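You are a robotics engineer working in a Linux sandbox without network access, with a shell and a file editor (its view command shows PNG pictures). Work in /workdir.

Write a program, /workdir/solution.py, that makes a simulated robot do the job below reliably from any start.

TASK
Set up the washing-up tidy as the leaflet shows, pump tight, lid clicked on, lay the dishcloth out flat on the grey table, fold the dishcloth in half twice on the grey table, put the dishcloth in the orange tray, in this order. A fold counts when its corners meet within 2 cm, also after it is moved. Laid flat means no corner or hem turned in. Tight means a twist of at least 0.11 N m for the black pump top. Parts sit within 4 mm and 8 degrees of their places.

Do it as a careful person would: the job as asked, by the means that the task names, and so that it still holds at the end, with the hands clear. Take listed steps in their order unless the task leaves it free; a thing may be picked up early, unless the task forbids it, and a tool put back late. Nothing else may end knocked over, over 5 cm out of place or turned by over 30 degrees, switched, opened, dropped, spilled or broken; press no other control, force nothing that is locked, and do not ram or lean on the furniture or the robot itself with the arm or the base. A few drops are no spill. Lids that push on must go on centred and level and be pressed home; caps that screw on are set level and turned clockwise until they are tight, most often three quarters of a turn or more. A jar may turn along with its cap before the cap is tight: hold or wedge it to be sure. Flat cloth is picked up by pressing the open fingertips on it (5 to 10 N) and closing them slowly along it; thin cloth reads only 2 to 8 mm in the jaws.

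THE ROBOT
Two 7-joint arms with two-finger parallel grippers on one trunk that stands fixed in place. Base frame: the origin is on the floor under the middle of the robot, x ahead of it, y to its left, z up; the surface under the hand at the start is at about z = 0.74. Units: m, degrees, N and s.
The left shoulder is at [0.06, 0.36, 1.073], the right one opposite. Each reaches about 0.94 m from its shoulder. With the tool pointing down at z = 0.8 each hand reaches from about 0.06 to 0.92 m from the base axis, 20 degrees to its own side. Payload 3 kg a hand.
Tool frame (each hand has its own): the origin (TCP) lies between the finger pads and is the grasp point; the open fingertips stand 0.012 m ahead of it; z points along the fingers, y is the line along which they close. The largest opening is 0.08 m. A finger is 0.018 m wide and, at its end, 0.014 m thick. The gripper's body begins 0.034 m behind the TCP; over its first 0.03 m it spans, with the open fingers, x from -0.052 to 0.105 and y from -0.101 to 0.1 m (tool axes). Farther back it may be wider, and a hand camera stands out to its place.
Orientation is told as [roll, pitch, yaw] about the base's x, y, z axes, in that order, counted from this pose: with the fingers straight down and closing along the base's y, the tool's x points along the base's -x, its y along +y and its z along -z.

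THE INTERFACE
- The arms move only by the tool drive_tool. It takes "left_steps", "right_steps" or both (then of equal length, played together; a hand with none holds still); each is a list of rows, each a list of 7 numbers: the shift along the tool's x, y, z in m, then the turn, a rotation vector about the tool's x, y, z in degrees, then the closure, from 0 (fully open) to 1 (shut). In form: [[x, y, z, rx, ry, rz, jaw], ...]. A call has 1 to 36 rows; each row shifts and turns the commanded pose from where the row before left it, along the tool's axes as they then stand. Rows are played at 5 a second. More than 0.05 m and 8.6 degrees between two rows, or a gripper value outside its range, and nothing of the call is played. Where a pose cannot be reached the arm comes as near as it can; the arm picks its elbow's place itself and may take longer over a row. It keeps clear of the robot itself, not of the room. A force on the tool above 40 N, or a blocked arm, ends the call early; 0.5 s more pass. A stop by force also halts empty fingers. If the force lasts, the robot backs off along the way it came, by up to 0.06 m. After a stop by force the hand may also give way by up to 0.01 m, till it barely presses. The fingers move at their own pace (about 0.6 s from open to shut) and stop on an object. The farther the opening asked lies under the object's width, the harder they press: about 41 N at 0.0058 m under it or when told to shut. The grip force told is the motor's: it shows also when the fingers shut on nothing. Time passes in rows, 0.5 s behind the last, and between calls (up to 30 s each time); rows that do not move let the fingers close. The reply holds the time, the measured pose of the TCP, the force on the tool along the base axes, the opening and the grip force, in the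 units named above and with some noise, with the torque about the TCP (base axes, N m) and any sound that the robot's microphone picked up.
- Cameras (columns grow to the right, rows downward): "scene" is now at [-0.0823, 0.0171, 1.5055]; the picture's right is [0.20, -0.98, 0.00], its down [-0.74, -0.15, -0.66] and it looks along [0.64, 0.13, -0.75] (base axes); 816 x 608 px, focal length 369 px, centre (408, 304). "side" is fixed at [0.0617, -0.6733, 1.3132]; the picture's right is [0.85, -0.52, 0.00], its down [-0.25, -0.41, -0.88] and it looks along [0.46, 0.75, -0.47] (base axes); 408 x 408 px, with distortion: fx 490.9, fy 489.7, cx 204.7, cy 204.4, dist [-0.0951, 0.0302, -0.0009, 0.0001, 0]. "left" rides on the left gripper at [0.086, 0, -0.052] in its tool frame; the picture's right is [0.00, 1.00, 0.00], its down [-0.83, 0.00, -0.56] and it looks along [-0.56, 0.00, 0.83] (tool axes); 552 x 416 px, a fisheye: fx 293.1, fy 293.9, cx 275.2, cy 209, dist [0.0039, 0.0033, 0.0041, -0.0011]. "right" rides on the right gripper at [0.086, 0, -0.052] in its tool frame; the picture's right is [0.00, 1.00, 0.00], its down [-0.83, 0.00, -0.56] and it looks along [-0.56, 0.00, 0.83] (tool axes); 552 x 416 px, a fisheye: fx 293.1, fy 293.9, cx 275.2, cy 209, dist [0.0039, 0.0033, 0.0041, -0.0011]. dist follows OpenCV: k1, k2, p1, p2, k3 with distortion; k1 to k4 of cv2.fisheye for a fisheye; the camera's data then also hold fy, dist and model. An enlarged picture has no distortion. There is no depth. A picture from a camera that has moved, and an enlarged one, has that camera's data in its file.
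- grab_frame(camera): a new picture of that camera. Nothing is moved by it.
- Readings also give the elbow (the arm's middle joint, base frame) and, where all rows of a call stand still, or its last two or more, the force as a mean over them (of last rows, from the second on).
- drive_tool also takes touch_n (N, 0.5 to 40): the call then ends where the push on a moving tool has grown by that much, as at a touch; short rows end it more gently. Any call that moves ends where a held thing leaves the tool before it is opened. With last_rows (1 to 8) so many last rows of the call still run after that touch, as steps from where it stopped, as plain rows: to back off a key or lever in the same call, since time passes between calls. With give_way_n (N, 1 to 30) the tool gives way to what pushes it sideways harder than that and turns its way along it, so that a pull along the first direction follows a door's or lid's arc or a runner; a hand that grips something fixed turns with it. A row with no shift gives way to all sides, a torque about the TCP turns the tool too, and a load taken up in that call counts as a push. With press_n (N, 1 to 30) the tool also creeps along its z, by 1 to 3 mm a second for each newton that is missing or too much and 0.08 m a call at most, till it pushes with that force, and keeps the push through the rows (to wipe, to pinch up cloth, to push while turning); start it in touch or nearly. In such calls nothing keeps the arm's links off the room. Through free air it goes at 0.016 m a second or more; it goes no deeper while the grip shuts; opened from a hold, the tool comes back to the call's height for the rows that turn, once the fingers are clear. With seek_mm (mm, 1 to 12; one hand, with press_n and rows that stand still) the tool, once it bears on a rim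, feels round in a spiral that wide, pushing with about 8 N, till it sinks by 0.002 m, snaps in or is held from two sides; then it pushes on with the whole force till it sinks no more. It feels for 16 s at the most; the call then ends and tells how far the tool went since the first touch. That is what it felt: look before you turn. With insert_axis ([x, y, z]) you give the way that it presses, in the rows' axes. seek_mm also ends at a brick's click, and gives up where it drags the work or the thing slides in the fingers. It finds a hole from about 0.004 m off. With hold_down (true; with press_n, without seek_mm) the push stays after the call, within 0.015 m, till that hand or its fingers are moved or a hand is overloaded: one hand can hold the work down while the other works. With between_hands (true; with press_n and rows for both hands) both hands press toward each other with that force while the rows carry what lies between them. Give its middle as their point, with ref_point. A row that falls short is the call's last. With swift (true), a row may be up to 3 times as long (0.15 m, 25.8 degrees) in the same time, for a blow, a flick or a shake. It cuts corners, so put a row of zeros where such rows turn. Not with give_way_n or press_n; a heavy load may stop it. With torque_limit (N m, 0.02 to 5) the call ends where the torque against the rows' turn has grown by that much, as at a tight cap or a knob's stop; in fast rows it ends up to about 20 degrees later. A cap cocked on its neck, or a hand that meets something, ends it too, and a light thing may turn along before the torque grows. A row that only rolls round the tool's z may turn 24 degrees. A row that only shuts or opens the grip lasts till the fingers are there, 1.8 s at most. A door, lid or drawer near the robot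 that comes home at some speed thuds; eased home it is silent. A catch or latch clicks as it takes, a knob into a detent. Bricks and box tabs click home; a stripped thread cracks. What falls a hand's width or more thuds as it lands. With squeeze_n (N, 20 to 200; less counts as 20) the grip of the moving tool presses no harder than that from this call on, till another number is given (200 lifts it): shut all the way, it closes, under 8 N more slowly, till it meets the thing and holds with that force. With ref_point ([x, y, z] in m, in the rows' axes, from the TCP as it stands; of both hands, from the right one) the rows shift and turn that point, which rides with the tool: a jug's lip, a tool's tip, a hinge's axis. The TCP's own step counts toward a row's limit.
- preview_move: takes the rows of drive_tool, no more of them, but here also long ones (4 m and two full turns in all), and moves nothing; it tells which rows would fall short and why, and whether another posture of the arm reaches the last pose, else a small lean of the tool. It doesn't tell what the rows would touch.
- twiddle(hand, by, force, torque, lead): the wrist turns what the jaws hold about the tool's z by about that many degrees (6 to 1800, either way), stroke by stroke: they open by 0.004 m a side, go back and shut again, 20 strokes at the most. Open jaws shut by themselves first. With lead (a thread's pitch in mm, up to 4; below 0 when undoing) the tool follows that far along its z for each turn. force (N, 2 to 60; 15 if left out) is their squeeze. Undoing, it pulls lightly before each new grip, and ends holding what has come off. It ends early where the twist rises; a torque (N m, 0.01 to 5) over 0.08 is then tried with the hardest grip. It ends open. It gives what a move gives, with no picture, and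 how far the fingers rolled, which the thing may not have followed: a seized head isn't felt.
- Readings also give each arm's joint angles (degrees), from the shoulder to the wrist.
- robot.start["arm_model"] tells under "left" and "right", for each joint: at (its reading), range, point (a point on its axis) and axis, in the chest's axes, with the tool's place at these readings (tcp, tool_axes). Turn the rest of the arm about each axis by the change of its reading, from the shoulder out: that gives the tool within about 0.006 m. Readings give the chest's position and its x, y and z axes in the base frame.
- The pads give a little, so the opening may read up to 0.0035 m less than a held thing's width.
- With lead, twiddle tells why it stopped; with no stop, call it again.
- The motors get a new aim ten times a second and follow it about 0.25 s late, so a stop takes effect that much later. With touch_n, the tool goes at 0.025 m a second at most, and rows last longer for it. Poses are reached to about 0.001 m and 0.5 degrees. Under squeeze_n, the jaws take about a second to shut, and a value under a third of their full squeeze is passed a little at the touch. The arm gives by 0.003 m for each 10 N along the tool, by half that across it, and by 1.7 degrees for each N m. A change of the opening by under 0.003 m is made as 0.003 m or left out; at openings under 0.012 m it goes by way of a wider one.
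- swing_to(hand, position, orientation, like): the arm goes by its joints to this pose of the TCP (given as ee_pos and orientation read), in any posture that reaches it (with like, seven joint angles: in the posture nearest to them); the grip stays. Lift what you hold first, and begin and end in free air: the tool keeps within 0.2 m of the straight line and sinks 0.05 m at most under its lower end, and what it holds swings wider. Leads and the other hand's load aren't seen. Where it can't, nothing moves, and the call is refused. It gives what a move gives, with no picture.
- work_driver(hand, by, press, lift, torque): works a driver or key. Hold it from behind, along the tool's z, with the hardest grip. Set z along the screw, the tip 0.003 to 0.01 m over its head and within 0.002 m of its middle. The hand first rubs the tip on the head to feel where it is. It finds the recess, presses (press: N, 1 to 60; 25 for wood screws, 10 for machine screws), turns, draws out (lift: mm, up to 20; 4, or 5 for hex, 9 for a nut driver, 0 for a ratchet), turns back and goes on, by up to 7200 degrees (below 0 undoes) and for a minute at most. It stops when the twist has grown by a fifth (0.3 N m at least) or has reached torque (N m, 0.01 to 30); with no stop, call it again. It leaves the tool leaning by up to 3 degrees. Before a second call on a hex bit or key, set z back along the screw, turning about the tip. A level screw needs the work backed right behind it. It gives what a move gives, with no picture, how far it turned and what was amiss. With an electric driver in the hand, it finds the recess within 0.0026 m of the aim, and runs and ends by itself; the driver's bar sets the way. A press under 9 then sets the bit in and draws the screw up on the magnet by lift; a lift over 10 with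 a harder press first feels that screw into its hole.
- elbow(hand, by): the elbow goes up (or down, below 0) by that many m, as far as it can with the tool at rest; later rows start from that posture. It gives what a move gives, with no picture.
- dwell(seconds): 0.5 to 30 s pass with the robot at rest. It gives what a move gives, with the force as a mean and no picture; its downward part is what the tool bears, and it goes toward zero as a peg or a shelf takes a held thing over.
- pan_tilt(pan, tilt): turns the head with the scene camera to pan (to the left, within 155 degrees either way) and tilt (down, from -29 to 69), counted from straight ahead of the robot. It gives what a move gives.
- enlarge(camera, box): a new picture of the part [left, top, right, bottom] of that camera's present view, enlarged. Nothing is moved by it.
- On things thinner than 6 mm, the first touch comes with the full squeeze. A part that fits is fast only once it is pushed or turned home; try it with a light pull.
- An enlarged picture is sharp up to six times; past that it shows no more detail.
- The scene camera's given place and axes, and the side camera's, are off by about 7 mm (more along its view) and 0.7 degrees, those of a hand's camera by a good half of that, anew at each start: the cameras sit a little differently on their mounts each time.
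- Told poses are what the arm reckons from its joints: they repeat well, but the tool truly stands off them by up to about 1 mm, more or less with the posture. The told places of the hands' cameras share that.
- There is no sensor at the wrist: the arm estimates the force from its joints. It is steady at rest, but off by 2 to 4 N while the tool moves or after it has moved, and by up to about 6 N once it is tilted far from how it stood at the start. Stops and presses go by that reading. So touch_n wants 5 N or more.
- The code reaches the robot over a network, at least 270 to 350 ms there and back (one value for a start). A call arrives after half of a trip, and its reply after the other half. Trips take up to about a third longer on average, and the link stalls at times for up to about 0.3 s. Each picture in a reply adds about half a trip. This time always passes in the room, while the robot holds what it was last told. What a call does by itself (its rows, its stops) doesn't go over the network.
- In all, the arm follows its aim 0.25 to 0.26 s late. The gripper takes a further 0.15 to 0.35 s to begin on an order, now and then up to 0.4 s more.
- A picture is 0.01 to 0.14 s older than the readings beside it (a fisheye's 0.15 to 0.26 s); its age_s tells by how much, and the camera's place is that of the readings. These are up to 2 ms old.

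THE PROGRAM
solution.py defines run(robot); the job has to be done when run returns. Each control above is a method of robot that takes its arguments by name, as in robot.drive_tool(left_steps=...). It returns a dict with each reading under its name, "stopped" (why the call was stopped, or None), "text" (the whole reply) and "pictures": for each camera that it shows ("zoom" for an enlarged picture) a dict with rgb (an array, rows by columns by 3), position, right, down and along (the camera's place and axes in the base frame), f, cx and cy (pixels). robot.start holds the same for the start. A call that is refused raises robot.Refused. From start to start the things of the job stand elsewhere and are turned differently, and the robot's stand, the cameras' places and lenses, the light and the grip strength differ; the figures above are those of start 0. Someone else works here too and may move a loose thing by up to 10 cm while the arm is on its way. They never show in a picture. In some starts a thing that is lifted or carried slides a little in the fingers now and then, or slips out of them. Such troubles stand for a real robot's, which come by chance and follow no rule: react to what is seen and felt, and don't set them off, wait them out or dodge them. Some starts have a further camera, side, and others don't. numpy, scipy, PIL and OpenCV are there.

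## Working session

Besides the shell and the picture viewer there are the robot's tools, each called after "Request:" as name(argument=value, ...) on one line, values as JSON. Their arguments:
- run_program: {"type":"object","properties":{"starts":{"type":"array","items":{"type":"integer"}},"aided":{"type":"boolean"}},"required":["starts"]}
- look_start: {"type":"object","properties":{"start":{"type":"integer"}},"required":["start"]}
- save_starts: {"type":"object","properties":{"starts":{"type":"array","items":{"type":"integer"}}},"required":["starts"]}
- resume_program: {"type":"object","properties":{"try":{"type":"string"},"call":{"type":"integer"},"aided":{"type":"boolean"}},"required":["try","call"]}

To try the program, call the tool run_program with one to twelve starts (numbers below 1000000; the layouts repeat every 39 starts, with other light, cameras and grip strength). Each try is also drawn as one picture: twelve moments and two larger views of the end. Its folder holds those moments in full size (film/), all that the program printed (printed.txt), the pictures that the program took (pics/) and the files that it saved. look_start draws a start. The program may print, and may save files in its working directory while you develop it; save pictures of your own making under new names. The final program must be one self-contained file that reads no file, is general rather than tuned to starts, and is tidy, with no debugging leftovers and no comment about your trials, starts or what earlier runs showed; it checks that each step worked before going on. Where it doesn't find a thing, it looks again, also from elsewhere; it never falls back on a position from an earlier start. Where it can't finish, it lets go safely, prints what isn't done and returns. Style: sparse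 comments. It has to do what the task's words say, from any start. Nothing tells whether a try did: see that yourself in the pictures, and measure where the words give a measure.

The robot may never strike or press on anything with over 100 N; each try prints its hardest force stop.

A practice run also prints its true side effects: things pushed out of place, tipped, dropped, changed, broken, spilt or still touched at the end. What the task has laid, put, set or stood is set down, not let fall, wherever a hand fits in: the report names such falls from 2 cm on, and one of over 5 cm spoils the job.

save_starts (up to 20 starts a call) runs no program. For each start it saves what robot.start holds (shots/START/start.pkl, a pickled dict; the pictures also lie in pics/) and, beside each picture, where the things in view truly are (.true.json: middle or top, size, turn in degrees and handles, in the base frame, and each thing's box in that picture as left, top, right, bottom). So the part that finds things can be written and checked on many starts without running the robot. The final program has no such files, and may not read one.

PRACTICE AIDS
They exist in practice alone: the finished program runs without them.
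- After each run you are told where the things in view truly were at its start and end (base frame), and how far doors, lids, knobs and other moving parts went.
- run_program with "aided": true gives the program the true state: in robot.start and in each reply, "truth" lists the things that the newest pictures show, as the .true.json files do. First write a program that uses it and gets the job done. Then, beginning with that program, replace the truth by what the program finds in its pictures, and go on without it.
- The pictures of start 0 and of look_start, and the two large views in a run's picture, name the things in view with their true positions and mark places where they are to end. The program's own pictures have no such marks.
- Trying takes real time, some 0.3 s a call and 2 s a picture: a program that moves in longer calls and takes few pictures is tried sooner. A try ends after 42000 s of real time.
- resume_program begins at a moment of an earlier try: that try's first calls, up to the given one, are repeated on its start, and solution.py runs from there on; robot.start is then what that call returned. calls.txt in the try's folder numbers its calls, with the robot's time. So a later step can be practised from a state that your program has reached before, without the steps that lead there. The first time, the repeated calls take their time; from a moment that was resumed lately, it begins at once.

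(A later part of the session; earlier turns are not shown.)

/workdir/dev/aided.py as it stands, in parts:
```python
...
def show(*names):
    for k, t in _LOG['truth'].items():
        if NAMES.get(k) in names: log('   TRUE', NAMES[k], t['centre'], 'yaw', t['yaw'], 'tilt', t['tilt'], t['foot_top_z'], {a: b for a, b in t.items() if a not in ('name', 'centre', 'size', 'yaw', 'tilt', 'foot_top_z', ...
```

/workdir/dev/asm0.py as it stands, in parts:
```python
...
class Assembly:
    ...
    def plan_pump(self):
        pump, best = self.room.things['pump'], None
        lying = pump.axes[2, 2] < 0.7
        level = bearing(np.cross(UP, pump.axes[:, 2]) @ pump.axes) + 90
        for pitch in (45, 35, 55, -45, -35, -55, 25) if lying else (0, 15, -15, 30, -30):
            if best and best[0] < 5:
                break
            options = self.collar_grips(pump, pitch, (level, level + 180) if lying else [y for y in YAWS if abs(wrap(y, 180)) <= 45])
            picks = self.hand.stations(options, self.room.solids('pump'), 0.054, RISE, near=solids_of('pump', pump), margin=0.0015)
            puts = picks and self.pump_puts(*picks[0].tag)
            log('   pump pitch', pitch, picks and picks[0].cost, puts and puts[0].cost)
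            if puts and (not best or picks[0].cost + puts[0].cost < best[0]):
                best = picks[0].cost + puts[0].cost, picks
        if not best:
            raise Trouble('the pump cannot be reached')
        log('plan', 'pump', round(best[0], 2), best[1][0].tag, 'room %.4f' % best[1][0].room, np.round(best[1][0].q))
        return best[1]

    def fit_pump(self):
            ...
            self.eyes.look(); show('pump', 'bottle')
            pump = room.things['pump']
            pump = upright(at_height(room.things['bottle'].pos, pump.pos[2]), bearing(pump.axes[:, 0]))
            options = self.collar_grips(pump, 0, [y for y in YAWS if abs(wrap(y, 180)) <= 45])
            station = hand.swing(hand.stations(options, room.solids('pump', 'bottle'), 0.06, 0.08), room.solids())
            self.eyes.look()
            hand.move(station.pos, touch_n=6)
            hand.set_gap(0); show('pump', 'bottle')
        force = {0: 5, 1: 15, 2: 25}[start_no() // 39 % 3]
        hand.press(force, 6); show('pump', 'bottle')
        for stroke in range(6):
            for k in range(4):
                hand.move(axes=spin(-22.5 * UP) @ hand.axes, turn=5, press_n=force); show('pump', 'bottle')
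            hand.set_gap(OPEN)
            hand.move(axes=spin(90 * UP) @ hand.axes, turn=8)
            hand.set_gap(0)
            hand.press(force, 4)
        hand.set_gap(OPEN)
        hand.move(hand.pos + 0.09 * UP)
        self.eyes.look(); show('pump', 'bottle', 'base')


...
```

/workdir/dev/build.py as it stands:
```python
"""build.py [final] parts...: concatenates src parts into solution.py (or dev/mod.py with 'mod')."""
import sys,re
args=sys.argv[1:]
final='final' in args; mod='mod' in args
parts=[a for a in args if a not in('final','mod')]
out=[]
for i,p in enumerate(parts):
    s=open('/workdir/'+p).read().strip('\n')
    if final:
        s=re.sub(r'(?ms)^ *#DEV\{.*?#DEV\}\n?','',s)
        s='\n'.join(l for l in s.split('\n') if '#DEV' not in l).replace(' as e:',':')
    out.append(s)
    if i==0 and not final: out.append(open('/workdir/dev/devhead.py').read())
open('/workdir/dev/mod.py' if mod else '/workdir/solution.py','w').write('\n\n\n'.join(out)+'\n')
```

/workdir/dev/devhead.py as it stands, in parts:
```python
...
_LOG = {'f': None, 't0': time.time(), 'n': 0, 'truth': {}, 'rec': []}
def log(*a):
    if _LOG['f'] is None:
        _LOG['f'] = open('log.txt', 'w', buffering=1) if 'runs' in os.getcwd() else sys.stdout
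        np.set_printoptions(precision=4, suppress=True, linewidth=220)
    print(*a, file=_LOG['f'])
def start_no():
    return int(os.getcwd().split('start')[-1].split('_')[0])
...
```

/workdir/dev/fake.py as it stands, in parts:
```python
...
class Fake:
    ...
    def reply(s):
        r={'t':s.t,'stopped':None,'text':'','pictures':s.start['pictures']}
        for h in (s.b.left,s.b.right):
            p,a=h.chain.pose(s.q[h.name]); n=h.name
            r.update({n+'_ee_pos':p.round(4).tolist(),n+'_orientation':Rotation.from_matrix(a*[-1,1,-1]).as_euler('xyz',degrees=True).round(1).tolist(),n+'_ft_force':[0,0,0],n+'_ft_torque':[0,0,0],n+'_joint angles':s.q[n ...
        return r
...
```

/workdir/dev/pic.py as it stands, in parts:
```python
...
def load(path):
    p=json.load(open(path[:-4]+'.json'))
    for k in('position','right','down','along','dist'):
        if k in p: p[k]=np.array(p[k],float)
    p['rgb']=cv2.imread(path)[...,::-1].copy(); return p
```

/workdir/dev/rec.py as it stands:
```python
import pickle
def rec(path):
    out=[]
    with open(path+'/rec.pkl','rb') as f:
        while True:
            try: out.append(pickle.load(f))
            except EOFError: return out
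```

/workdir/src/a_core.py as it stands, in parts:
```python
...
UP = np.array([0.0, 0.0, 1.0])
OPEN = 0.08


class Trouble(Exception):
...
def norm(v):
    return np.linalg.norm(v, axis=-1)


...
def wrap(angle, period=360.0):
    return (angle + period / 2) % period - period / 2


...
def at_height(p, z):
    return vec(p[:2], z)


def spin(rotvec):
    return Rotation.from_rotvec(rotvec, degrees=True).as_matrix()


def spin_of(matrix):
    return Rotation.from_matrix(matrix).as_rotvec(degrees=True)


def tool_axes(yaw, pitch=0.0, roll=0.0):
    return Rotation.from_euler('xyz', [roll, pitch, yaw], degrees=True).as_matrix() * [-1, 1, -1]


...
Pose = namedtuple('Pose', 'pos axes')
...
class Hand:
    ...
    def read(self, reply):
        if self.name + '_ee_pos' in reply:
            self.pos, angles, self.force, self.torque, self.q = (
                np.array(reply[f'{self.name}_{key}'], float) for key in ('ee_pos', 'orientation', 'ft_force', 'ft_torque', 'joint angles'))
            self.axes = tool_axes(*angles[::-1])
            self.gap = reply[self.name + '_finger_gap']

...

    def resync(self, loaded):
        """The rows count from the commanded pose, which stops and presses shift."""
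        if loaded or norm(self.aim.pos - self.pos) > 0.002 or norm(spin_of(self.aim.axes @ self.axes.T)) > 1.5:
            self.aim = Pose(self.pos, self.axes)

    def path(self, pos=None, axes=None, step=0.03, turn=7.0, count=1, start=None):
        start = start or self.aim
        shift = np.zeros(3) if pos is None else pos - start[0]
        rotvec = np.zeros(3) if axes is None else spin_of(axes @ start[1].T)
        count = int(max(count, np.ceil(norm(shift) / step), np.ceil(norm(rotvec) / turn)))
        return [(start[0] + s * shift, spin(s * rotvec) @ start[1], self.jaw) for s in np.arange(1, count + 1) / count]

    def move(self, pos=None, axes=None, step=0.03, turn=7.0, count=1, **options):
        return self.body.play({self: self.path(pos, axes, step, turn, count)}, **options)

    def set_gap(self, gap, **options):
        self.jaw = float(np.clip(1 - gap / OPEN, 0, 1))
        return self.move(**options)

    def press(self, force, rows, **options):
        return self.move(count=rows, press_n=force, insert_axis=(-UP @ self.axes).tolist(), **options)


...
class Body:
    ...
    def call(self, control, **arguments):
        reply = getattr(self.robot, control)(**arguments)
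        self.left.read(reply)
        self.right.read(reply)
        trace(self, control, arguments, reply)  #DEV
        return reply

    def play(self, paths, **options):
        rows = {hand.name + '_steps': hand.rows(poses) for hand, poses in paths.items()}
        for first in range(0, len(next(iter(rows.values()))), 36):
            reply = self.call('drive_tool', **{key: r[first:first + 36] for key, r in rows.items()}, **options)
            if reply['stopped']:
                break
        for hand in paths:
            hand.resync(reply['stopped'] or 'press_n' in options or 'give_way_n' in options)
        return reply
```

View /workdir/dev/v/a.png

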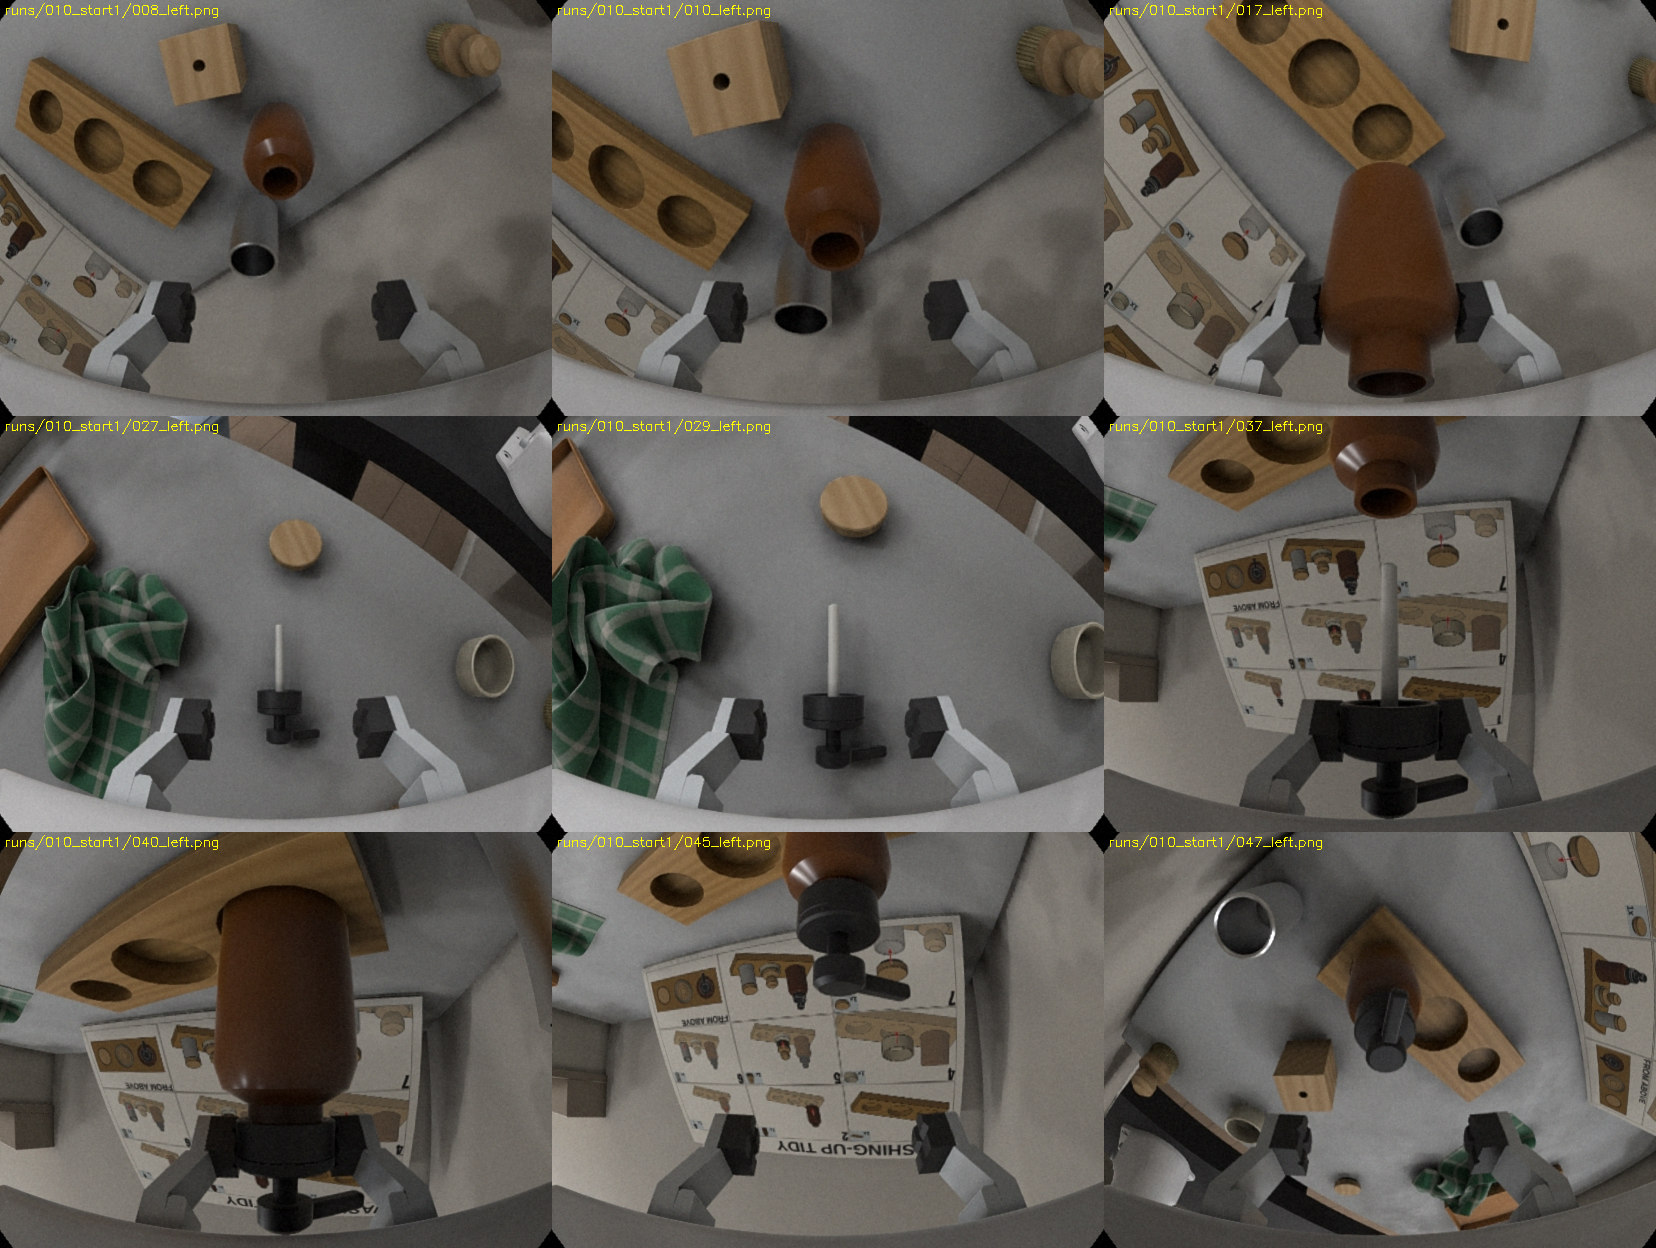

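```bash
cd /workdir; python3 - <<'E'
s=open('src/a_core.py').read()
a=s.index("    def resync(self"); b=s.index("    def path(self")
s=s[:a]+'''    def resync(self, stopped, pressed):
        """Rows count from the commanded pose, which stops and presses shift."""
        if stopped:
            self.aim = Pose(self.pos, self.axes)
        elif pressed:
            self.aim = Pose(self.pos - GIVE * self.force[2] * UP, self.aim.axes)
        elif norm(self.force) < 7 and (norm(self.aim.pos - self.pos) > 0.002 or norm(spin_of(self.aim.axes @ self.axes.T)) > 1.5):
            self.aim = Pose(self.pos, self.axes)

'''+s[b:]
s=s.replace("hand.resync(reply['stopped'] or 'press_n' in options or 'give_way_n' in options)","hand.resync(reply['stopped'], 'press_n' in options)")
s=s.replace("OPEN = 0.08\n","OPEN = 0.08\nGIVE = 0.00045  # m per N that the arm yields downward\n")
open('src/a_core.py','w').write(s)
s=open('dev/asm0.py').read()
a=s.index("        force = {0: 5"); b=s.index("        hand.set_gap(OPEN)\n        hand.move(hand.pos + 0.09 * UP)")
s=s[:a]+'''        mode = start_no() // 39
        top = hand.pos + 0.003 * UP
        hand.move(top - 0.003 * UP); hand.set_gap(0.07)
        start = spin(45 * UP) @ hand.aim.axes
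        for stroke in range(9 if mode in (0, 4) else 7):
            top = top - 0.0005 * UP * (stroke < 5)
            hand.move(top, start, turn=8); hand.set_gap(0)
            force = (10, 10, 10, 10, 10, 10, 16, 22, 28)[stroke] if mode in (0, 4) else 22
            hand.move(top - GIVE * force * UP)
            if mode in (0, 4):
                for k in range(1 if stroke < 4 else 4):
                    hand.move(axes=spin((-90 if stroke < 4 else -22.5) * UP) @ hand.aim.axes, turn=5)
            elif mode == 3 and stroke >= 4:
                log(self.body.call('twiddle', hand='left', by=40, torque=0.15, force=40, lead=2.5)['text'][-400:]); show('pump', 'bottle')
                hand.resync(True, False)
            else:
                hand.move(axes=spin(-90 * UP) @ hand.aim.axes, turn=5, torque_limit={1: 0.12, 2: 0.2, 3: 0.3}[mode])
            hand.move(top); hand.set_gap(0.07)
'''+s[b:]
s=s.replace("if abs(wrap(y, 180)) <= 45])\n","if abs(wrap(y, 180)) <= 5])\n").replace("if abs(wrap(y, 180)) <= 45])","if abs(wrap(y, 180)) <= 5])")
open('dev/asm0.py','w').write(s)
E
python3 dev/build.py src/a_core.py src/b_room.py dev/aided.py dev/asm0.py
```

```text
(no output)
```

Request:
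run_program(starts=[15,54,93,132,166], aided=true)

```text
start 15: the program ran to its end; ended at 195 s after 106 calls; force stops 0; side effects: none; picture: runs/011_start15/film.png
truly, at the start (base frame, m): tidy base middle [0.658, 0.422, 0.751], turned 93.0 degrees; brown soap bottle middle [0.677, 0.209, 0.789], turned 122.0 degrees; brush dish middle [0.359, 0.453, 0.754], turned -62.0 degrees; steel tin middle [0.353, 0.243, 0.777], turned -118.0 degrees; round pot brush middle [0.458, 0.33, 0.772], turned 173.0 degrees; black pump top middle [0.531, 0.362, 0.791], turned -72.0 degrees; wooden tin lid middle [0.568, 0.229, 0.748], turned -129.0 degrees; dishcloth middle [0.588, -0.006, 0.758], its own corners [[0.544, 0.007, 0.741], [0.516, -0.059, 0.758], [0.601, -0.106, 0.745], [0.689, 0.097, 0.741]], 32% lying open; grey table top [0.648, 0.09, 0.74], turned -90.0 degrees; tray top [0.559, -0.179, 0.744], turned -90.0 degrees; pump block middle [0.54, 0.365, 0.768], turned -72.0 degrees; orange tray middle [0.559, -0.179, 0.751], turned -90.0 degrees
truly, at the end (base frame, m): tidy base middle [0.659, 0.421, 0.751], turned 93.0 degrees; brown soap bottle middle [0.662, 0.351, 0.795], turned -117.0 degrees; brush dish middle [0.359, 0.453, 0.754], turned -62.0 degrees; steel tin middle [0.353, 0.243, 0.777], turned -118.0 degrees; round pot brush middle [0.458, 0.33, 0.772], turned 173.0 degrees; black pump top middle [0.655, 0.356, 0.827], turned -126.0 degrees; wooden tin lid middle [0.568, 0.229, 0.748], turned -129.0 degrees; dishcloth middle [0.588, -0.006, 0.758], its own corners [[0.544, 0.007, 0.741], [0.516, -0.059, 0.758], [0.601, -0.106, 0.745], [0.689, 0.097, 0.741]], 32% lying open; grey table top [0.648, 0.09, 0.74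], turned -90.0 degrees; tray top [0.559, -0.179, 0.744], turned -90.0 degrees; pump block middle [0.598, 0.358, 0.768], turned -87.0 degrees; tidy leaflet middle [0.862, 0.232, 0.873], turned -93.0 degrees

start 54: the program ran to its end; ended at 143 s after 79 calls; force stops 0; side effects: none; picture: runs/011_start54/film.png
truly, at the start (base frame, m): tidy base middle [0.658, 0.422, 0.751], turned 93.0 degrees; brown soap bottle middle [0.677, 0.209, 0.789], turned 122.0 degrees; brush dish middle [0.359, 0.453, 0.754], turned -62.0 degrees; steel tin middle [0.353, 0.243, 0.777], turned -118.0 degrees; round pot brush middle [0.458, 0.33, 0.772], turned 173.0 degrees; black pump top middle [0.531, 0.362, 0.791], turned -72.0 degrees; wooden tin lid middle [0.568, 0.229, 0.748], turned -129.0 degrees; dishcloth middle [0.588, -0.006, 0.758], its own corners [[0.544, 0.007, 0.741], [0.516, -0.059, 0.758], [0.601, -0.106, 0.745], [0.689, 0.097, 0.741]], 32% lying open; grey table top [0.648, 0.09, 0.74], turned -90.0 degrees; tray top [0.559, -0.179, 0.744], turned -90.0 degrees; pump block middle [0.54, 0.365, 0.768], turned -72.0 degrees; orange tray middle [0.559, -0.179, 0.751], turned -90.0 degrees; tidy leaflet middle [0.862, 0.232, 0.873], turned -93.0 degrees
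truly, at the end (base frame, m): tidy base middle [0.658, 0.421, 0.751], turned 93.0 degrees; brown soap bottle middle [0.661, 0.351, 0.795], turned 152.0 degrees; brush dish middle [0.359, 0.453, 0.754], turned -62.0 degrees; steel tin middle [0.353, 0.243, 0.777], turned -118.0 degrees; round pot brush middle [0.458, 0.33, 0.772], turned 173.0 degrees; black pump top middle [0.657, 0.344, 0.829], turned -30.0 degrees; wooden tin lid middle [0.568, 0.229, 0.748], turned -129.0 degrees; dishcloth middle [0.588, -0.006, 0.758], its own corners [[0.544, 0.007, 0.741], [0.516, -0.059, 0.758], [0.601, -0.106, 0.745], [0.689, 0.097, 0.741]], 32% lying open; grey table top [0.648, 0.09, 0.74], turned -90.0 degrees; tray top [0.559, -0.179, 0.744], turned -90.0 degrees; pump block middle [0.54, 0.365, 0.768], turned -72.0 degrees; tidy leaflet middle [0.862, 0.232, 0.873], turned -93.0 degrees

start 93: the program ran to its end; ended at 156 s after 79 calls; force stops 0; side effects: none; picture: runs/011_start93/film.png
truly, at the start (base frame, m): tidy base middle [0.658, 0.422, 0.751], turned 93.0 degrees; brown soap bottle middle [0.677, 0.209, 0.789], turned 122.0 degrees; brush dish middle [0.359, 0.453, 0.754], turned -62.0 degrees; steel tin middle [0.353, 0.243, 0.777], turned -118.0 degrees; round pot brush middle [0.458, 0.33, 0.772], turned 173.0 degrees; black pump top middle [0.531, 0.362, 0.791], turned -72.0 degrees; wooden tin lid middle [0.568, 0.229, 0.748], turned -129.0 degrees; dishcloth middle [0.588, -0.006, 0.758], its own corners [[0.544, 0.007, 0.741], [0.516, -0.059, 0.758], [0.601, -0.106, 0.745], [0.689, 0.097, 0.741]], 32% lying open; grey table top [0.648, 0.09, 0.74], turned -90.0 degrees; tray top [0.559, -0.179, 0.744], turned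 -90.0 degrees; orange tray middle [0.559, -0.179, 0.751], turned -90.0 degrees; pump block middle [0.54, 0.365, 0.768], turned -72.0 degrees; tidy leaflet middle [0.862, 0.232, 0.873], turned -93.0 degrees
truly, at the end (base frame, m): tidy base middle [0.658, 0.423, 0.751], turned 93.0 degrees; brown soap bottle middle [0.661, 0.353, 0.795], turned 140.0 degrees; brush dish middle [0.359, 0.453, 0.754], turned -62.0 degrees; steel tin middle [0.353, 0.243, 0.777], turned -118.0 degrees; round pot brush middle [0.458, 0.33, 0.772], turned 173.0 degrees; black pump top middle [0.668, 0.359, 0.827], turned 133.0 degrees; wooden tin lid middle [0.568, 0.229, 0.748], turned -129.0 degrees; dishcloth middle [0.588, -0.006, 0.758], its own corners [[0.544, 0.007, 0.741], [0.516, -0.059, 0.758], [0.601, -0.106, 0.745], [0.689, 0.097, 0.741]], 32% lying open; grey table top [0.648, 0.09, 0.74], turned -90.0 degrees; tray top [0.559, -0.179, 0.744], turned -90.0 degrees; pump block middle [0.54, 0.365, 0.768], turned -72.0 degrees; tidy leaflet middle [0.862, 0.232, 0.873], turned -93.0 degrees

start 132: the program ran to its end; ended at 168 s after 79 calls; force stops 0; side effects: none; picture: runs/011_start132/film.png
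truly, at the start (base frame, m): tidy base middle [0.658, 0.422, 0.751], turned 93.0 degrees; brown soap bottle middle [0.677, 0.209, 0.789], turned 122.0 degrees; brush dish middle [0.359, 0.453, 0.754], turned -62.0 degrees; steel tin middle [0.353, 0.243, 0.777], turned -118.0 degrees; round pot brush middle [0.458, 0.33, 0.772], turned 173.0 degrees; black pump top middle [0.532, 0.362, 0.791], turned -72.0 degrees; wooden tin lid middle [0.568, 0.229, 0.748], turned -129.0 degrees; dishcloth middle [0.588, -0.006, 0.758], its own corners [[0.544, 0.007, 0.741], [0.516, -0.059, 0.758], [0.601, -0.106, 0.745], [0.689, 0.097, 0.741]], 32% lying open; grey table top [0.648, 0.09, 0.74], turned -90.0 degrees; tray top [0.559, -0.179, 0.744], turned -90.0 degrees; pump block middle [0.54, 0.364, 0.768], turned -72.0 degrees; orange tray middle [0.559, -0.179, 0.751], turned -90.0 degrees
truly, at the end (base frame, m): tidy base middle [0.658, 0.421, 0.751], turned 92.0 degrees; brown soap bottle middle [0.659, 0.351, 0.795], turned 14.0 degrees; brush dish middle [0.359, 0.453, 0.754], turned -62.0 degrees; steel tin middle [0.353, 0.243, 0.777], turned -118.0 degrees; round pot brush middle [0.458, 0.33, 0.772], turned 173.0 degrees; black pump top middle [0.665, 0.358, 0.828], turned 138.0 degrees; wooden tin lid middle [0.568, 0.229, 0.748], turned -129.0 degrees; dishcloth middle [0.588, -0.006, 0.758], its own corners [[0.544, 0.007, 0.741], [0.516, -0.059, 0.758], [0.601, -0.106, 0.745], [0.689, 0.097, 0.741]], 32% lying open; grey table top [0.648, 0.09, 0.74], turned -90.0 degrees; tray top [0.559, -0.179, 0.744], turned -90.0 degrees; pump block middle [0.579, 0.361, 0.768], turned -69.0 degrees; tidy leaflet middle [0.862, 0.232, 0.873], turned -93.0 degrees

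start 166: the program ran to its end; ended at 214 s after 112 calls; force stops 0; side effects: none; picture: runs/011_start166/film.png
truly, at the start (base frame, m): tidy base middle [0.68, 0.413, 0.751], turned -90.0 degrees; brown soap bottle middle [0.567, 0.46, 0.789], turned 0.0 degrees; brush dish middle [0.511, 0.246, 0.754], turned -95.0 degrees; steel tin middle [0.5, 0.352, 0.777], turned -94.0 degrees; round pot brush middle [0.474, 0.457, 0.772], turned -112.0 degrees; black pump top middle [0.57, 0.336, 0.791], turned -66.0 degrees; wooden tin lid middle [0.333, 0.266, 0.748], turned -1.0 degrees; dishcloth middle [0.57, 0.122, 0.756], its own corners [[0.524, 0.119, 0.741], [0.516, 0.036, 0.773], [0.576, 0.04, 0.741], [0.58, 0.194, 0.751]], 30% lying open; grey table top [0.648, 0.14, 0.74], turned -90.0 degrees; tray top [0.569, -0.138, 0.744], turned -90.0 degrees; orange tray middle [0.569, -0.138, 0.751], turned -90.0 degrees; pump block middle [0.578, 0.339, 0.768], turned -66.0 degrees
truly, at the end (base frame, m): tidy base middle [0.681, 0.413, 0.751], turned -90.0 degrees; brown soap bottle middle [0.68, 0.483, 0.795], turned 74.0 degrees; brush dish middle [0.511, 0.246, 0.754], turned -95.0 degrees; steel tin middle [0.5, 0.352, 0.777], turned -94.0 degrees; round pot brush middle [0.474, 0.457, 0.772], turned -112.0 degrees; black pump top middle [0.673, 0.487, 0.827], turned -117.0 degrees; wooden tin lid middle [0.333, 0.266, 0.748], turned -1.0 degrees; dishcloth middle [0.57, 0.122, 0.756], its own corners [[0.524, 0.119, 0.741], [0.516, 0.036, 0.773], [0.576, 0.04, 0.741], [0.58, 0.194, 0.751]], 30% lying open; grey table top [0.648, 0.14, 0.74], turned -90.0 degrees; tray top [0.569, -0.138, 0.744], turned -90.0 degrees;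 pump block middle [0.611, 0.379, 0.768], turned -82.0 degrees; tidy leaflet middle [0.876, 0.314, 0.873], turned -95.0 degrees
```

```bash
cd /workdir; cat > dev/tw.py <<'E'
import sys; sys.path.insert(0,'/workdir/dev')
from rec import rec
import numpy as np
for d in sys.argv[2:]:
    print(d); rel=0; last=None; blk=None; yaw=None
    for i,(c,a,r) in enumerate(rec('runs/'+d)):
        if c=='grab_frame': continue
        T={t['name']:t for t in r.get('truth',[])}
        k=T.get('pump block')
        if k and k['centre']!=blk and (blk is None or np.abs(np.subtract(k['centre'],blk)).max()>0.003): blk=k['centre']; print('   block',i+1,c,blk,r['left_ee_pos'])
        p=T.get('black pump top'); b=T.get('brown soap bottle')
        if i+1<int(sys.argv[1]) or not p or not b: continue
        now=p['yaw']-b['yaw']
        if last is not None: rel+=(now-last+180)%360-180
        last=now
        turned=yaw is not None and abs(r['left_orientation'][2]-yaw)>3; yaw=r['left_orientation'][2]
        if (turned or r['stopped'] or c=='twiddle') and (r['left_finger_gap']<0.05 or c=='twiddle'): print(i+1,c[:3],'z%.4f yaw%4.0f Fz%5.1f Tz%5.2f g%.3f'%(r['left_ee_pos'][2],r['left_orientation'][2],r['left_ft_force'][2],r['left_ft_torque'][2],r['left_finger_gap']),'| rel %4d z%.3f t%d bot y%4d'%(rel,p['centre'][2],p['tilt'],b['yaw']),(r['stopped'] or '')[16:100],r.get('heard',''))
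E
python3 dev/tw.py 32 011_start15 011_start166 011_start54 011_start93 011_start132; grep -A8 twiddle runs/011_start132/log.txt | grep -v "TRUE\|^left\|^right\|^chest\|^head" | cut -c1-300| head -30
```

```text
011_start15
   block 1 swing_to [0.54, 0.365, 0.768] [0.3867, 0.4044, 1.0049]
   block 28 swing_to [0.599, 0.358, 0.768] [0.661, 0.3523, 0.9339]
38 dri z0.8806 yaw  -5 Fz  4.1 Tz-0.02 g0.019 | rel  -80 z0.830 t1 bot y 145  
44 dri z0.8805 yaw  -5 Fz  7.1 Tz-0.09 g0.018 | rel -170 z0.830 t2 bot y 131  
50 dri z0.8809 yaw  -5 Fz  7.0 Tz-0.04 g0.018 | rel -255 z0.829 t1 bot y 138  
56 dri z0.8809 yaw  -5 Fz  7.5 Tz 0.06 g0.018 | rel -346 z0.829 t2 bot y 125  
62 dri z0.8816 yaw  63 Fz  8.5 Tz-0.01 g0.019 | rel -366 z0.828 t1 bot y 134  
63 dri z0.8814 yaw  40 Fz  5.7 Tz 0.02 g0.019 | rel -388 z0.828 t1 bot y 134  
64 dri z0.8812 yaw  18 Fz  6.9 Tz-0.07 g0.019 | rel -409 z0.828 t1 bot y 133  
65 dri z0.8810 yaw  -5 Fz  7.5 Tz 0.05 g0.019 | rel -432 z0.828 t1 bot y 133  
71 dri z0.8766 yaw  62 Fz  0.1 Tz-0.01 g0.019 | rel -434 z0.828 t1 bot y  95  
72 dri z0.8766 yaw  40 Fz  0.2 Tz-0.08 g0.019 | rel -434 z0.828 t1 bot y  72  
73 dri z0.8766 yaw  17 Fz  1.2 Tz-0.02 g0.019 | rel -434 z0.828 t1 bot y  50  
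74 dri z0.8766 yaw  -6 Fz  1.1 Tz-0.08 g0.019 | rel -434 z0.828 t1 bot y  27  
80 dri z0.8801 yaw  63 Fz 11.6 Tz 0.14 g0.019 | rel -455 z0.827 t1 bot y  43  
81 dri z0.8800 yaw  40 Fz 10.3 Tz 0.01 g0.019 | rel -477 z0.827 t1 bot y  42  
82 dri z0.8801 yaw  18 Fz 13.2 Tz-0.03 g0.019 | rel -499 z0.827 t1 bot y  42  
83 dri z0.8800 yaw  -5 Fz 11.7 Tz 0.15 g0.019 | rel -520 z0.827 t2 bot y  41  
89 dri z0.8802 yaw  63 Fz 15.6 Tz-0.03 g0.019 | rel -530 z0.826 t0 bot y  13  
90 dri z0.8799 yaw  40 Fz 15.4 Tz-0.05 g0.019 | rel -533 z0.826 t1 bot y  -7  
91 dri z0.8798 yaw  17 Fz 16.1 Tz 0.03 g0.019 | rel -533 z0.826 t0 bot y -29  
92 dri z0.8799 yaw  -5 Fz 16.6 Tz 0.13 g0.019 | rel -533 z0.826 t0 bot y -52  
98 dri z0.8777 yaw  63 Fz 17.0 Tz 0.24 g0.018 | rel -533 z0.826 t1 bot y -54  
99 dri z0.8775 yaw  40 Fz 15.9 Tz 0.12 g0.019 | rel -536 z0.826 t1 bot y -72  
100 dri z0.8773 yaw  18 Fz 15.7 Tz 0.10 g0.019 | rel -536 z0.826 t1 bot y -94  
101 dri z0.8770 yaw  -5 Fz 15.2 Tz 0.20 g0.019 | rel -536 z0.826 t0 bot y-116  
011_start166
   block 1 swing_to [0.578, 0.339, 0.768] [0.3823, 0.4092, 1.078]
33 dri z0.8374 yaw  24 Fz -1.2 Tz-0.19 g0.033 | rel    1 z0.819 t0 bot y -19  (left hand): the held thing left the tool; the commanded pose is now the measured o 
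   block 34 swing_to [0.611, 0.379, 0.768] [0.6802, 0.4824, 0.9343]
34 swi z0.9343 yaw  60 Fz  0.0 Tz-0.11 g0.033 | rel   36 z0.916 t0 bot y -19  
36 dri z0.8491 yaw  60 Fz  0.6 Tz-0.11 g0.033 | rel   36 z0.831 t0 bot y -19 4 (left hand): the force on the tool changed by as much as was asked; the commanded  
44 dri z0.8500 yaw  15 Fz  4.2 Tz-0.07 g0.033 | rel  -52 z0.830 t1 bot y -20  
50 dri z0.8490 yaw  15 Fz  5.5 Tz-0.12 g0.033 | rel -138 z0.830 t0 bot y -23  
56 dri z0.8502 yaw  15 Fz  7.1 Tz-0.01 g0.033 | rel -226 z0.829 t0 bot y -25  
62 dri z0.8503 yaw  15 Fz  8.6 Tz-0.06 g0.033 | rel -314 z0.828 t0 bot y -27  
68 dri z0.8510 yaw  82 Fz 10.7 Tz-0.04 g0.033 | rel -336 z0.828 t0 bot y -27  
69 dri z0.8508 yaw  60 Fz  9.9 Tz-0.14 g0.033 | rel -358 z0.828 t0 bot y -28  
70 dri z0.8506 yaw  37 Fz 11.4 Tz-0.20 g0.033 | rel -381 z0.828 t0 bot y -28  
71 dri z0.8504 yaw  15 Fz 11.8 Tz-0.02 g0.033 | rel -403 z0.827 t0 bot y -28  
77 dri z0.8493 yaw  82 Fz  7.6 Tz-0.06 g0.033 | rel -424 z0.827 t0 bot y -29  
78 dri z0.8488 yaw  60 Fz  7.2 Tz-0.06 g0.033 | rel -447 z0.827 t0 bot y -29  
79 dri z0.8486 yaw  37 Fz  6.5 Tz-0.08 g0.033 | rel -468 z0.827 t0 bot y -30  
80 dri z0.8485 yaw  15 Fz  7.2 Tz-0.18 g0.033 | rel -480 z0.827 t0 bot y -41  
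86 dri z0.8453 yaw  82 Fz  5.5 Tz-0.07 g0.033 | rel -480 z0.827 t0 bot y -64  
87 dri z0.8453 yaw  60 Fz  5.9 Tz-0.05 g0.033 | rel -480 z0.827 t0 bot y -86  
88 dri z0.8453 yaw  38 Fz  4.9 Tz-0.06 g0.033 | rel -480 z0.827 t0 bot y-109  
89 dri z0.8452 yaw  15 Fz  5.6 Tz-0.05 g0.033 | rel -480 z0.827 t0 bot y-131  
95 dri z0.8492 yaw  82 Fz 16.7 Tz 0.06 g0.033 | rel -492 z0.826 t0 bot y-142  
96 dri z0.8489 yaw  60 Fz 18.4 Tz-0.05 g0.033 | rel -498 z0.827 t1 bot y-158  
97 dri z0.8485 yaw  37 Fz 14.8 Tz 0.01 g0.033 | rel -504 z0.827 t1 bot y-175  
98 dri z0.8485 yaw  15 Fz 14.3 Tz 0.05 g0.033 | rel -504 z0.827 t1 bot y 163  
104 dri z0.8479 yaw  83 Fz 20.8 Tz 0.05 g0.033 | rel -503 z0.826 t0 bot y 141  
105 dri z0.8479 yaw  60 Fz 19.5 Tz 0.00 g0.033 | rel -504 z0.827 t1 bot y 119  
106 dri z0.8477 yaw  38 Fz 17.8 Tz 0.00 g0.033 | rel -504 z0.827 t1 bot y  97  
107 dri z0.8476 yaw  15 Fz 19.4 Tz 0.10 g0.033 | rel -504 z0.827 t1 bot y  75  
011_start54
   block 1 swing_to [0.54, 0.365, 0.768] [0.5169, 0.399, 0.9962]
38 dri z0.8489 yaw -30 Fz  1.5 Tz 0.21 g0.033 | rel  -76 z0.831 t0 bot y 143 6 (left hand): the torque grew by the amount asked; the commanded pose is now the me 
44 dri z0.8490 yaw -22 Fz  2.1 Tz 0.09 g0.033 | rel -147 z0.830 t1 bot y 147 5 (left hand): the torque grew by the amount asked; the commanded pose is now the me 
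50 dri z0.8485 yaw  34 Fz  1.2 Tz 0.03 g0.033 | rel -163 z0.830 t0 bot y 151  (left hand): the torque grew by the amount asked; the commanded pose is now the mea 
56 dri z0.8471 yaw -45 Fz 15.0 Tz 0.26 g0.033 | rel -250 z0.829 t0 bot y 148  
62 dri z0.8506 yaw  30 Fz  5.4 Tz 0.25 g0.037 | rel -269 z0.829 t1 bot y 151  (left hand): the torque grew by the amount asked; the commanded pose is now the mea 
68 dri z0.8441 yaw  34 Fz  1.1 Tz 0.17 g0.034 | rel -281 z0.829 t0 bot y 151  (left hand): the torque grew by the amount asked; the commanded pose is now the mea 
74 dri z0.8477 yaw  17 Fz  2.7 Tz 0.22 g0.033 | rel -310 z0.829 t1 bot y 152  (left hand): the torque grew by the amount asked; the commanded pose is now the mea 
011_start93
   block 1 swing_to [0.54, 0.365, 0.768] [0.4404, 0.3108, 1.0865]
38 dri z0.8496 yaw  -5 Fz 17.3 Tz 0.17 g0.033 | rel  -90 z0.830 t0 bot y 142  
44 dri z0.8494 yaw  -5 Fz 15.7 Tz 0.07 g0.033 | rel -179 z0.830 t1 bot y 141  
50 dri z0.8501 yaw  -5 Fz 18.4 Tz 0.14 g0.033 | rel -268 z0.829 t2 bot y 140  
56 dri z0.8499 yaw  -5 Fz 17.4 Tz 0.08 g0.033 | rel -357 z0.829 t2 bot y 139  
62 dri z0.8502 yaw  -5 Fz 20.6 Tz 0.06 g0.033 | rel -450 z0.828 t2 bot y 142  
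68 dri z0.8486 yaw   2 Fz  0.6 Tz 0.16 g0.033 | rel -529 z0.827 t1 bot y 138 8 (left hand): the torque grew by the amount asked; the commanded pose is now the me 
74 dri z0.8487 yaw  81 Fz  3.2 Tz 0.03 g0.033 | rel -535 z0.827 t1 bot y 140  (left hand): the torque grew by the amount asked; the commanded pose is now the mea 
011_start132
   block 1 swing_to [0.54, 0.364, 0.768] [0.4245, 0.3353, 0.9936]
   block 28 swing_to [0.579, 0.361, 0.768] [0.661, 0.3517, 0.9336]
38 dri z0.8515 yaw -55 Fz 15.1 Tz 0.27 g0.033 | rel  -88 z0.830 t0 bot y 141  
44 dri z0.8517 yaw -55 Fz 16.7 Tz 0.12 g0.033 | rel -175 z0.829 t0 bot y 138  
50 dri z0.8508 yaw -55 Fz 20.1 Tz 0.16 g0.033 | rel -263 z0.829 t0 bot y 136  
56 dri z0.8499 yaw -55 Fz 18.1 Tz 0.14 g0.033 | rel -350 z0.828 t0 bot y 133  
62 twi z0.8509 yaw  -5 Fz  1.4 Tz 0.23 g0.051 | rel -350 z0.828 t0 bot y  93  
68 twi z0.8515 yaw  -5 Fz  1.5 Tz 0.10 g0.057 | rel -351 z0.828 t0 bot y  54  
74 twi z0.8491 yaw  -5 Fz  0.5 Tz 0.21 g0.051 | rel -352 z0.828 t0 bot y  14  
```

```bash
cd /workdir; for s in 15 166; do grep -A24 "plan pump" runs/011_start$s/log.txt | cut -c1-190; done; grep -n -B1 -A14 "#62 " runs/011_start132/log.txt | cut -c1-300 | tail -12;  grep -A8 "#31 " runs/011_start15/log.txt | cut -c1-200
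```

```text
plan pump 2.22 (0, np.float64(-180.0)) room 0.0029 [ -0.   1.  -0. 141.  -0.  38.  17.]
  #20 t33.9 drive[1]  L[0.6607,0.3518,0.9401] o[0.2,0.1,69.9] F[0.4,1.0,-0.4] T[-0.2,0.04,0.02] g0.0540  
  #21 t36.2 swing  L[0.5395,0.3644,0.9279] o[-0.3,-0.2,17.8] F[1.3,1.5,1.2] T[-0.26,0.23,-0.02] g0.0540  
  #22 t-1.0 grab_ {'camera': 'left'}   
  #23 t39.9 drive[2] {'touch_n': 8} L[0.5388,0.3643,0.868] o[-0.3,-0.1,17.9] F[0.6,0.3,1.7] T[-0.19,0.04,-0.04] g0.0540  
  #24 t-1.0 grab_ {'camera': 'left'}   
  #25 t43.5 drive[3] {'touch_n': 8} L[0.5394,0.3642,0.8082] o[-0.3,-0.2,17.9] F[0.9,0.1,0.4] T[-0.1,0.14,0.13] g0.0540  
  #26 t45.5 drive[1]  L[0.5393,0.3646,0.808] o[0.1,-0.2,17.9] F[0.8,-0.2,1.3] T[0.01,0.15,0.14] g0.0471  
   TRUE pump [0.531, 0.363, 0.791] yaw -72.0 tilt 0 [0.746, 0.836] 
  #27 t46.4 drive[6]  L[0.5388,0.3643,0.8329] o[-0.3,-0.3,17.9] F[0.9,-1.0,-0.1] T[-0.22,0.13,0.06] g0.0204 STOP:row 2 (left hand): the held thing left the tool 
   TRUE pump [0.531, 0.362, 0.791] yaw -69.0 tilt 1 [0.746, 0.837] 
  #28 t48.3 swing  L[0.661,0.3523,0.9339] o[-0.1,-0.2,39.7] F[1.0,0.3,-1.5] T[0.14,0.02,0.06] g0.0186  
  #29 t-1.0 grab_ {'camera': 'left'}   
   TRUE bottle [0.662, 0.352, 0.795] yaw 146.0 tilt 0 [0.746, 0.844] 
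   TRUE pump [0.654, 0.347, 0.893] yaw -47.0 tilt 2 [0.847, 0.939] 
  #30 t52.7 drive[28] {'touch_n': 5} L[0.6615,0.3521,0.8811] o[0.1,0.0,40.0] F[-1.1,-1.7,0.5] T[0.03,-0.09,0.16] g0.0186 STOP:row 15 (left hand): touch 
   TRUE bottle [0.662, 0.352, 0.795] yaw 146.0 tilt 0 [0.746, 0.844] 
   TRUE pump [0.654, 0.346, 0.84] yaw -47.0 tilt 2 [0.794, 0.886] 
  #31 t-1.0 grab_ {'camera': 'left'}   
  #32 t55.2 drive[6] {'press_n': 8} L[0.6622,0.3514,0.8805] o[-0.1,-0.3,40.0] F[0.1,0.0,7.4] T[0.02,0.14,0.03] g0.0186  {'mean force': [-0.19, -0.22, 6.86]}
   TRUE bottle [0.663, 0.352, 0.795] yaw 146.0 tilt 1 [0.746, 0.845] 
   TRUE pump [0.656, 0.347, 0.839] yaw -47.0 tilt 1 [0.794, 0.885] 
  #33 t56.2 drive[1]  L[0.6611,0.3516,0.8797] o[0.2,0.1,40.0] F[1.5,0.2,-0.3] T[0.08,0.17,-0.12] g0.0186  
  #34 t57.9 drive[1]  L[0.661,0.3519,0.8795] o[0.2,0.1,40.0] F[0.7,1.2,-0.4] T[0.11,-0.01,-0.06] g0.0705  
  #35 t59.9 drive[6]  L[0.6609,0.3513,0.8819] o[0.1,0.2,85.3] F[0.9,0.7,0.8] T[-0.06,0.06,-0.04] g0.0705  
plan pump 2.28 (0, np.float64(-180.0)) room 0.0025 [  2.   7.   0. 133.  -0.  40.  26.]
  #26 t45.4 drive[1]  L[0.6784,0.4825,0.94] o[0.0,-10.0,49.9] F[0.4,2.5,0.2] T[-0.21,-0.05,-0.13] g0.0537  
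  #27 t47.1 swing  L[0.5776,0.3393,0.9282] o[0.2,0.1,24.1] F[0.6,1.5,0.3] T[-0.04,0.06,-0.08] g0.0537  
  #28 t-1.0 grab_ {'camera': 'left'}   
  #29 t51.0 drive[2] {'touch_n': 8} L[0.5779,0.3392,0.8682] o[0.1,0.1,24.1] F[-0.5,1.0,0.8] T[-0.07,-0.06,-0.09] g0.0537  
  #30 t-1.0 grab_ {'camera': 'left'}   
  #31 t54.9 drive[3] {'touch_n': 8} L[0.5783,0.3393,0.8076] o[0.2,0.1,24.1] F[-0.1,0.4,1.1] T[0.1,-0.09,-0.07] g0.0537  
  #32 t56.9 drive[1]  L[0.5783,0.3393,0.8079] o[0.2,0.1,24.1] F[-0.2,0.4,1.1] T[0.07,-0.11,-0.06] g0.0473  
   TRUE pump [0.57, 0.336, 0.791] yaw -66.0 tilt 0 [0.746, 0.836] 
  #33 t58.1 drive[6]  L[0.578,0.3393,0.8374] o[0.2,0.1,24.2] F[0.1,0.1,-1.2] T[0.01,0.03,-0.19] g0.0334 STOP:row 2 (left hand): the held thing left the tool 
   TRUE pump [0.57, 0.335, 0.819] yaw -65.0 tilt 0 [0.774, 0.865] 
  #34 t60.8 swing  L[0.6802,0.4824,0.9343] o[-0.1,0.0,59.9] F[-0.6,0.5,0.0] T[0.08,-0.12,-0.11] g0.0334  
  #35 t-1.0 grab_ {'camera': 'left'}   
   TRUE bottle [0.68, 0.483, 0.795] yaw -19.0 tilt 0 [0.746, 0.844] 
   TRUE pump [0.676, 0.474, 0.916] yaw -30.0 tilt 0 [0.871, 0.961] 
  #36 t67.0 drive[28] {'touch_n': 5} L[0.6802,0.4828,0.8491] o[-0.1,0.0,59.9] F[1.3,2.6,0.6] T[-0.19,0.15,-0.11] g0.0334 STOP:row 24 (left hand): touch 
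   TRUE bottle [0.68, 0.482, 0.795] yaw -19.0 tilt 0 [0.746, 0.844] 
   TRUE pump [0.676, 0.475, 0.831] yaw -30.0 tilt 0 [0.786, 0.876] 
  #37 t-1.0 grab_ {'camera': 'left'}   
  #38 t69.7 drive[6] {'press_n': 8} L[0.6802,0.4827,0.849] o[-0.2,0.0,59.9] F[0.4,2.3,8.0] T[-0.16,0.2,-0.15] g0.0334  {'mean force': [0.34, 2.3, 7.04]}
   TRUE bottle [0.681, 0.482, 0.795] yaw -19.0 tilt 0 [0.746, 0.844] 
   TRUE pump [0.676, 0.475, 0.831] yaw -30.0 tilt 0 [0.786, 0.876] 
  #39 t71.5 drive[1]  L[0.6802,0.4828,0.8491] o[-0.1,0.0,59.9] F[0.8,2.3,1.0] T[-0.2,0.16,-0.19] g0.0334  
  #40 t73.0 drive[1]  L[0.6802,0.4828,0.8491] o[-0.1,0.1,59.9] F[0.7,2.2,0.7] T[-0.22,0.1,-0.18] g0.0705  
  #41 t75.1 drive[6]  L[0.6804,0.4825,0.8505] o[-0.2,-0.2,105.2] F[1.6,0.8,-0.9] T[-0.13,0.16,-0.01] g0.0705  
82-right_ft_torque: [-0.07, -0.13, 0.24]
83-right_finger_gap: 0.0799
84-right_grasp_force: 0.1
85-right_joint angles: [-6.8, -42.9, -0.2, 152.9, 0.0, 70.1, -6.8]
86-right_elbow: [-0.0938, -0.3421, 1.3609]
87-chest position: [0.0001, -0.0001, 1.073]
88-chest axes: [[1.0, 0.0, 0.0], [0.0, 1.0, 0.0], [0.0, 0.0, 1.0]]
89-head pan, tilt: [6.6, 51.7]
90-fingers rolled: 40.0
91-strokes: 1
92-   TRUE bottle [0.66, 0.352, 0.795] yaw 93.0 tilt 0 [0.746, 0.844] 
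93-   TRUE pump [0.655, 0.359, 0.828] yaw -141.0 tilt 0 [0.783, 0.873] 
  #31 t-1.0 grab_ {'camera': 'left'}   
  #32 t55.2 drive[6] {'press_n': 8} L[0.6622,0.3514,0.8805] o[-0.1,-0.3,40.0] F[0.1,0.0,7.4] T[0.02,0.14,0.03] g0.0186  {'mean force': [-0.19, -0.22, 6.86]}
   TRUE bottle [0.663, 0.352, 0.795] yaw 146.0 tilt 1 [0.746, 0.845] 
   TRUE pump [0.656, 0.347, 0.839] yaw -47.0 tilt 1 [0.794, 0.885] 
  #33 t56.2 drive[1]  L[0.6611,0.3516,0.8797] o[0.2,0.1,40.0] F[1.5,0.2,-0.3] T[0.08,0.17,-0.12] g0.0186  
  #34 t57.9 drive[1]  L[0.661,0.3519,0.8795] o[0.2,0.1,40.0] F[0.7,1.2,-0.4] T[0.11,-0.01,-0.06] g0.0705  
  #35 t59.9 drive[6]  L[0.6609,0.3513,0.8819] o[0.1,0.2,85.3] F[0.9,0.7,0.8] T[-0.06,0.06,-0.04] g0.0705  
  #36 t61.7 drive[1]  L[0.6606,0.3517,0.8818] o[0.1,0.2,85.1] F[1.0,0.5,1.3] T[-0.01,0.06,-0.12] g0.0186  
  #37 t62.8 drive[1]  L[0.6631,0.3525,0.8814] o[0.2,0.3,85.1] F[-1.5,0.0,5.7] T[0.0,0.19,0.02] g0.0186  
```

```bash
cd /workdir; cat >> dev/devhead.py <<'E'
def resumed(robot):
    """Fills in what a resumed start lacks; tells whether this is a resumed run."""
    if 'arm_model' in robot.start and robot.start.get('t', 0) == 0: return False
    s = pickle.load(open('/workdir/shots/0/start.pkl', 'rb'))
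    log('resumed with', [k for k in robot.start if not k.startswith(('left', 'right'))])
    robot.start.setdefault('arm_model', s['arm_model'])
    return True
E
cat > dev/exp1.py <<'E'
def run(robot):
    resumed(robot)
    body = Body(robot); hand = body.left
    top = at_height(hand.pos, 0.8485); start = tool_axes(hand.body.robot.start['left_orientation'][2] * 0 + 85)
    hand.move(top); hand.set_gap(0.07)
    hand.move(top + 0.05 * UP); body.call('grab_frame', camera='left'); show('pump', 'bottle')
    T = _LOG['truth']; spout = T['black pump top']['yaw'] - 90
    yaw = 85 + wrap(spout + 45 - 85, 90); start = tool_axes(yaw)
    hand.move(axes=start); hand.move(top, touch_n=8)
    for force in (0, 12, 20, 28, 0, 28, 20, 12):
        hand.move(top, start, turn=8)
        if force:
            hand.set_gap(0); hand.press(force, 6)
        out = []
        for k in range(9):
            hand.move(axes=spin(-10 * UP) @ hand.aim.axes, turn=5, **({'press_n': force} if force else {}))
            out.append((hand.torque[2], hand.force[2], hand.pos[2]))
        out = np.array(out); T = _LOG['truth']
        log('CAL', force, 'T %.3f +- %.3f F %.1f z %.4f' % (out[1:, 0].mean(), out[1:, 0].std() / 2.7, out[:, 1].mean(), out[-1, 2]), 'rel', wrap(T['black pump top']['yaw'] - T['brown soap bottle']['yaw']), out[:, 0])
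        if force:
            hand.move(at_height(hand.aim.pos, hand.pos[2])); hand.set_gap(0.07)
        else:
            hand.move(axes=start)
E
python3 dev/build.py src/a_core.py src/b_room.py dev/aided.py dev/exp1.py; sed -n '72,79p' runs/011_start93/calls.txt
```

```text
72 147.5 s drive_tool
73 148.5 s drive_tool
74 149.7 s drive_tool
75 150.7 s drive_tool
76 152.1 s drive_tool
77 153.5 s drive_tool
78 154.9 s drive_tool
79 155.2 s grab_frame
```

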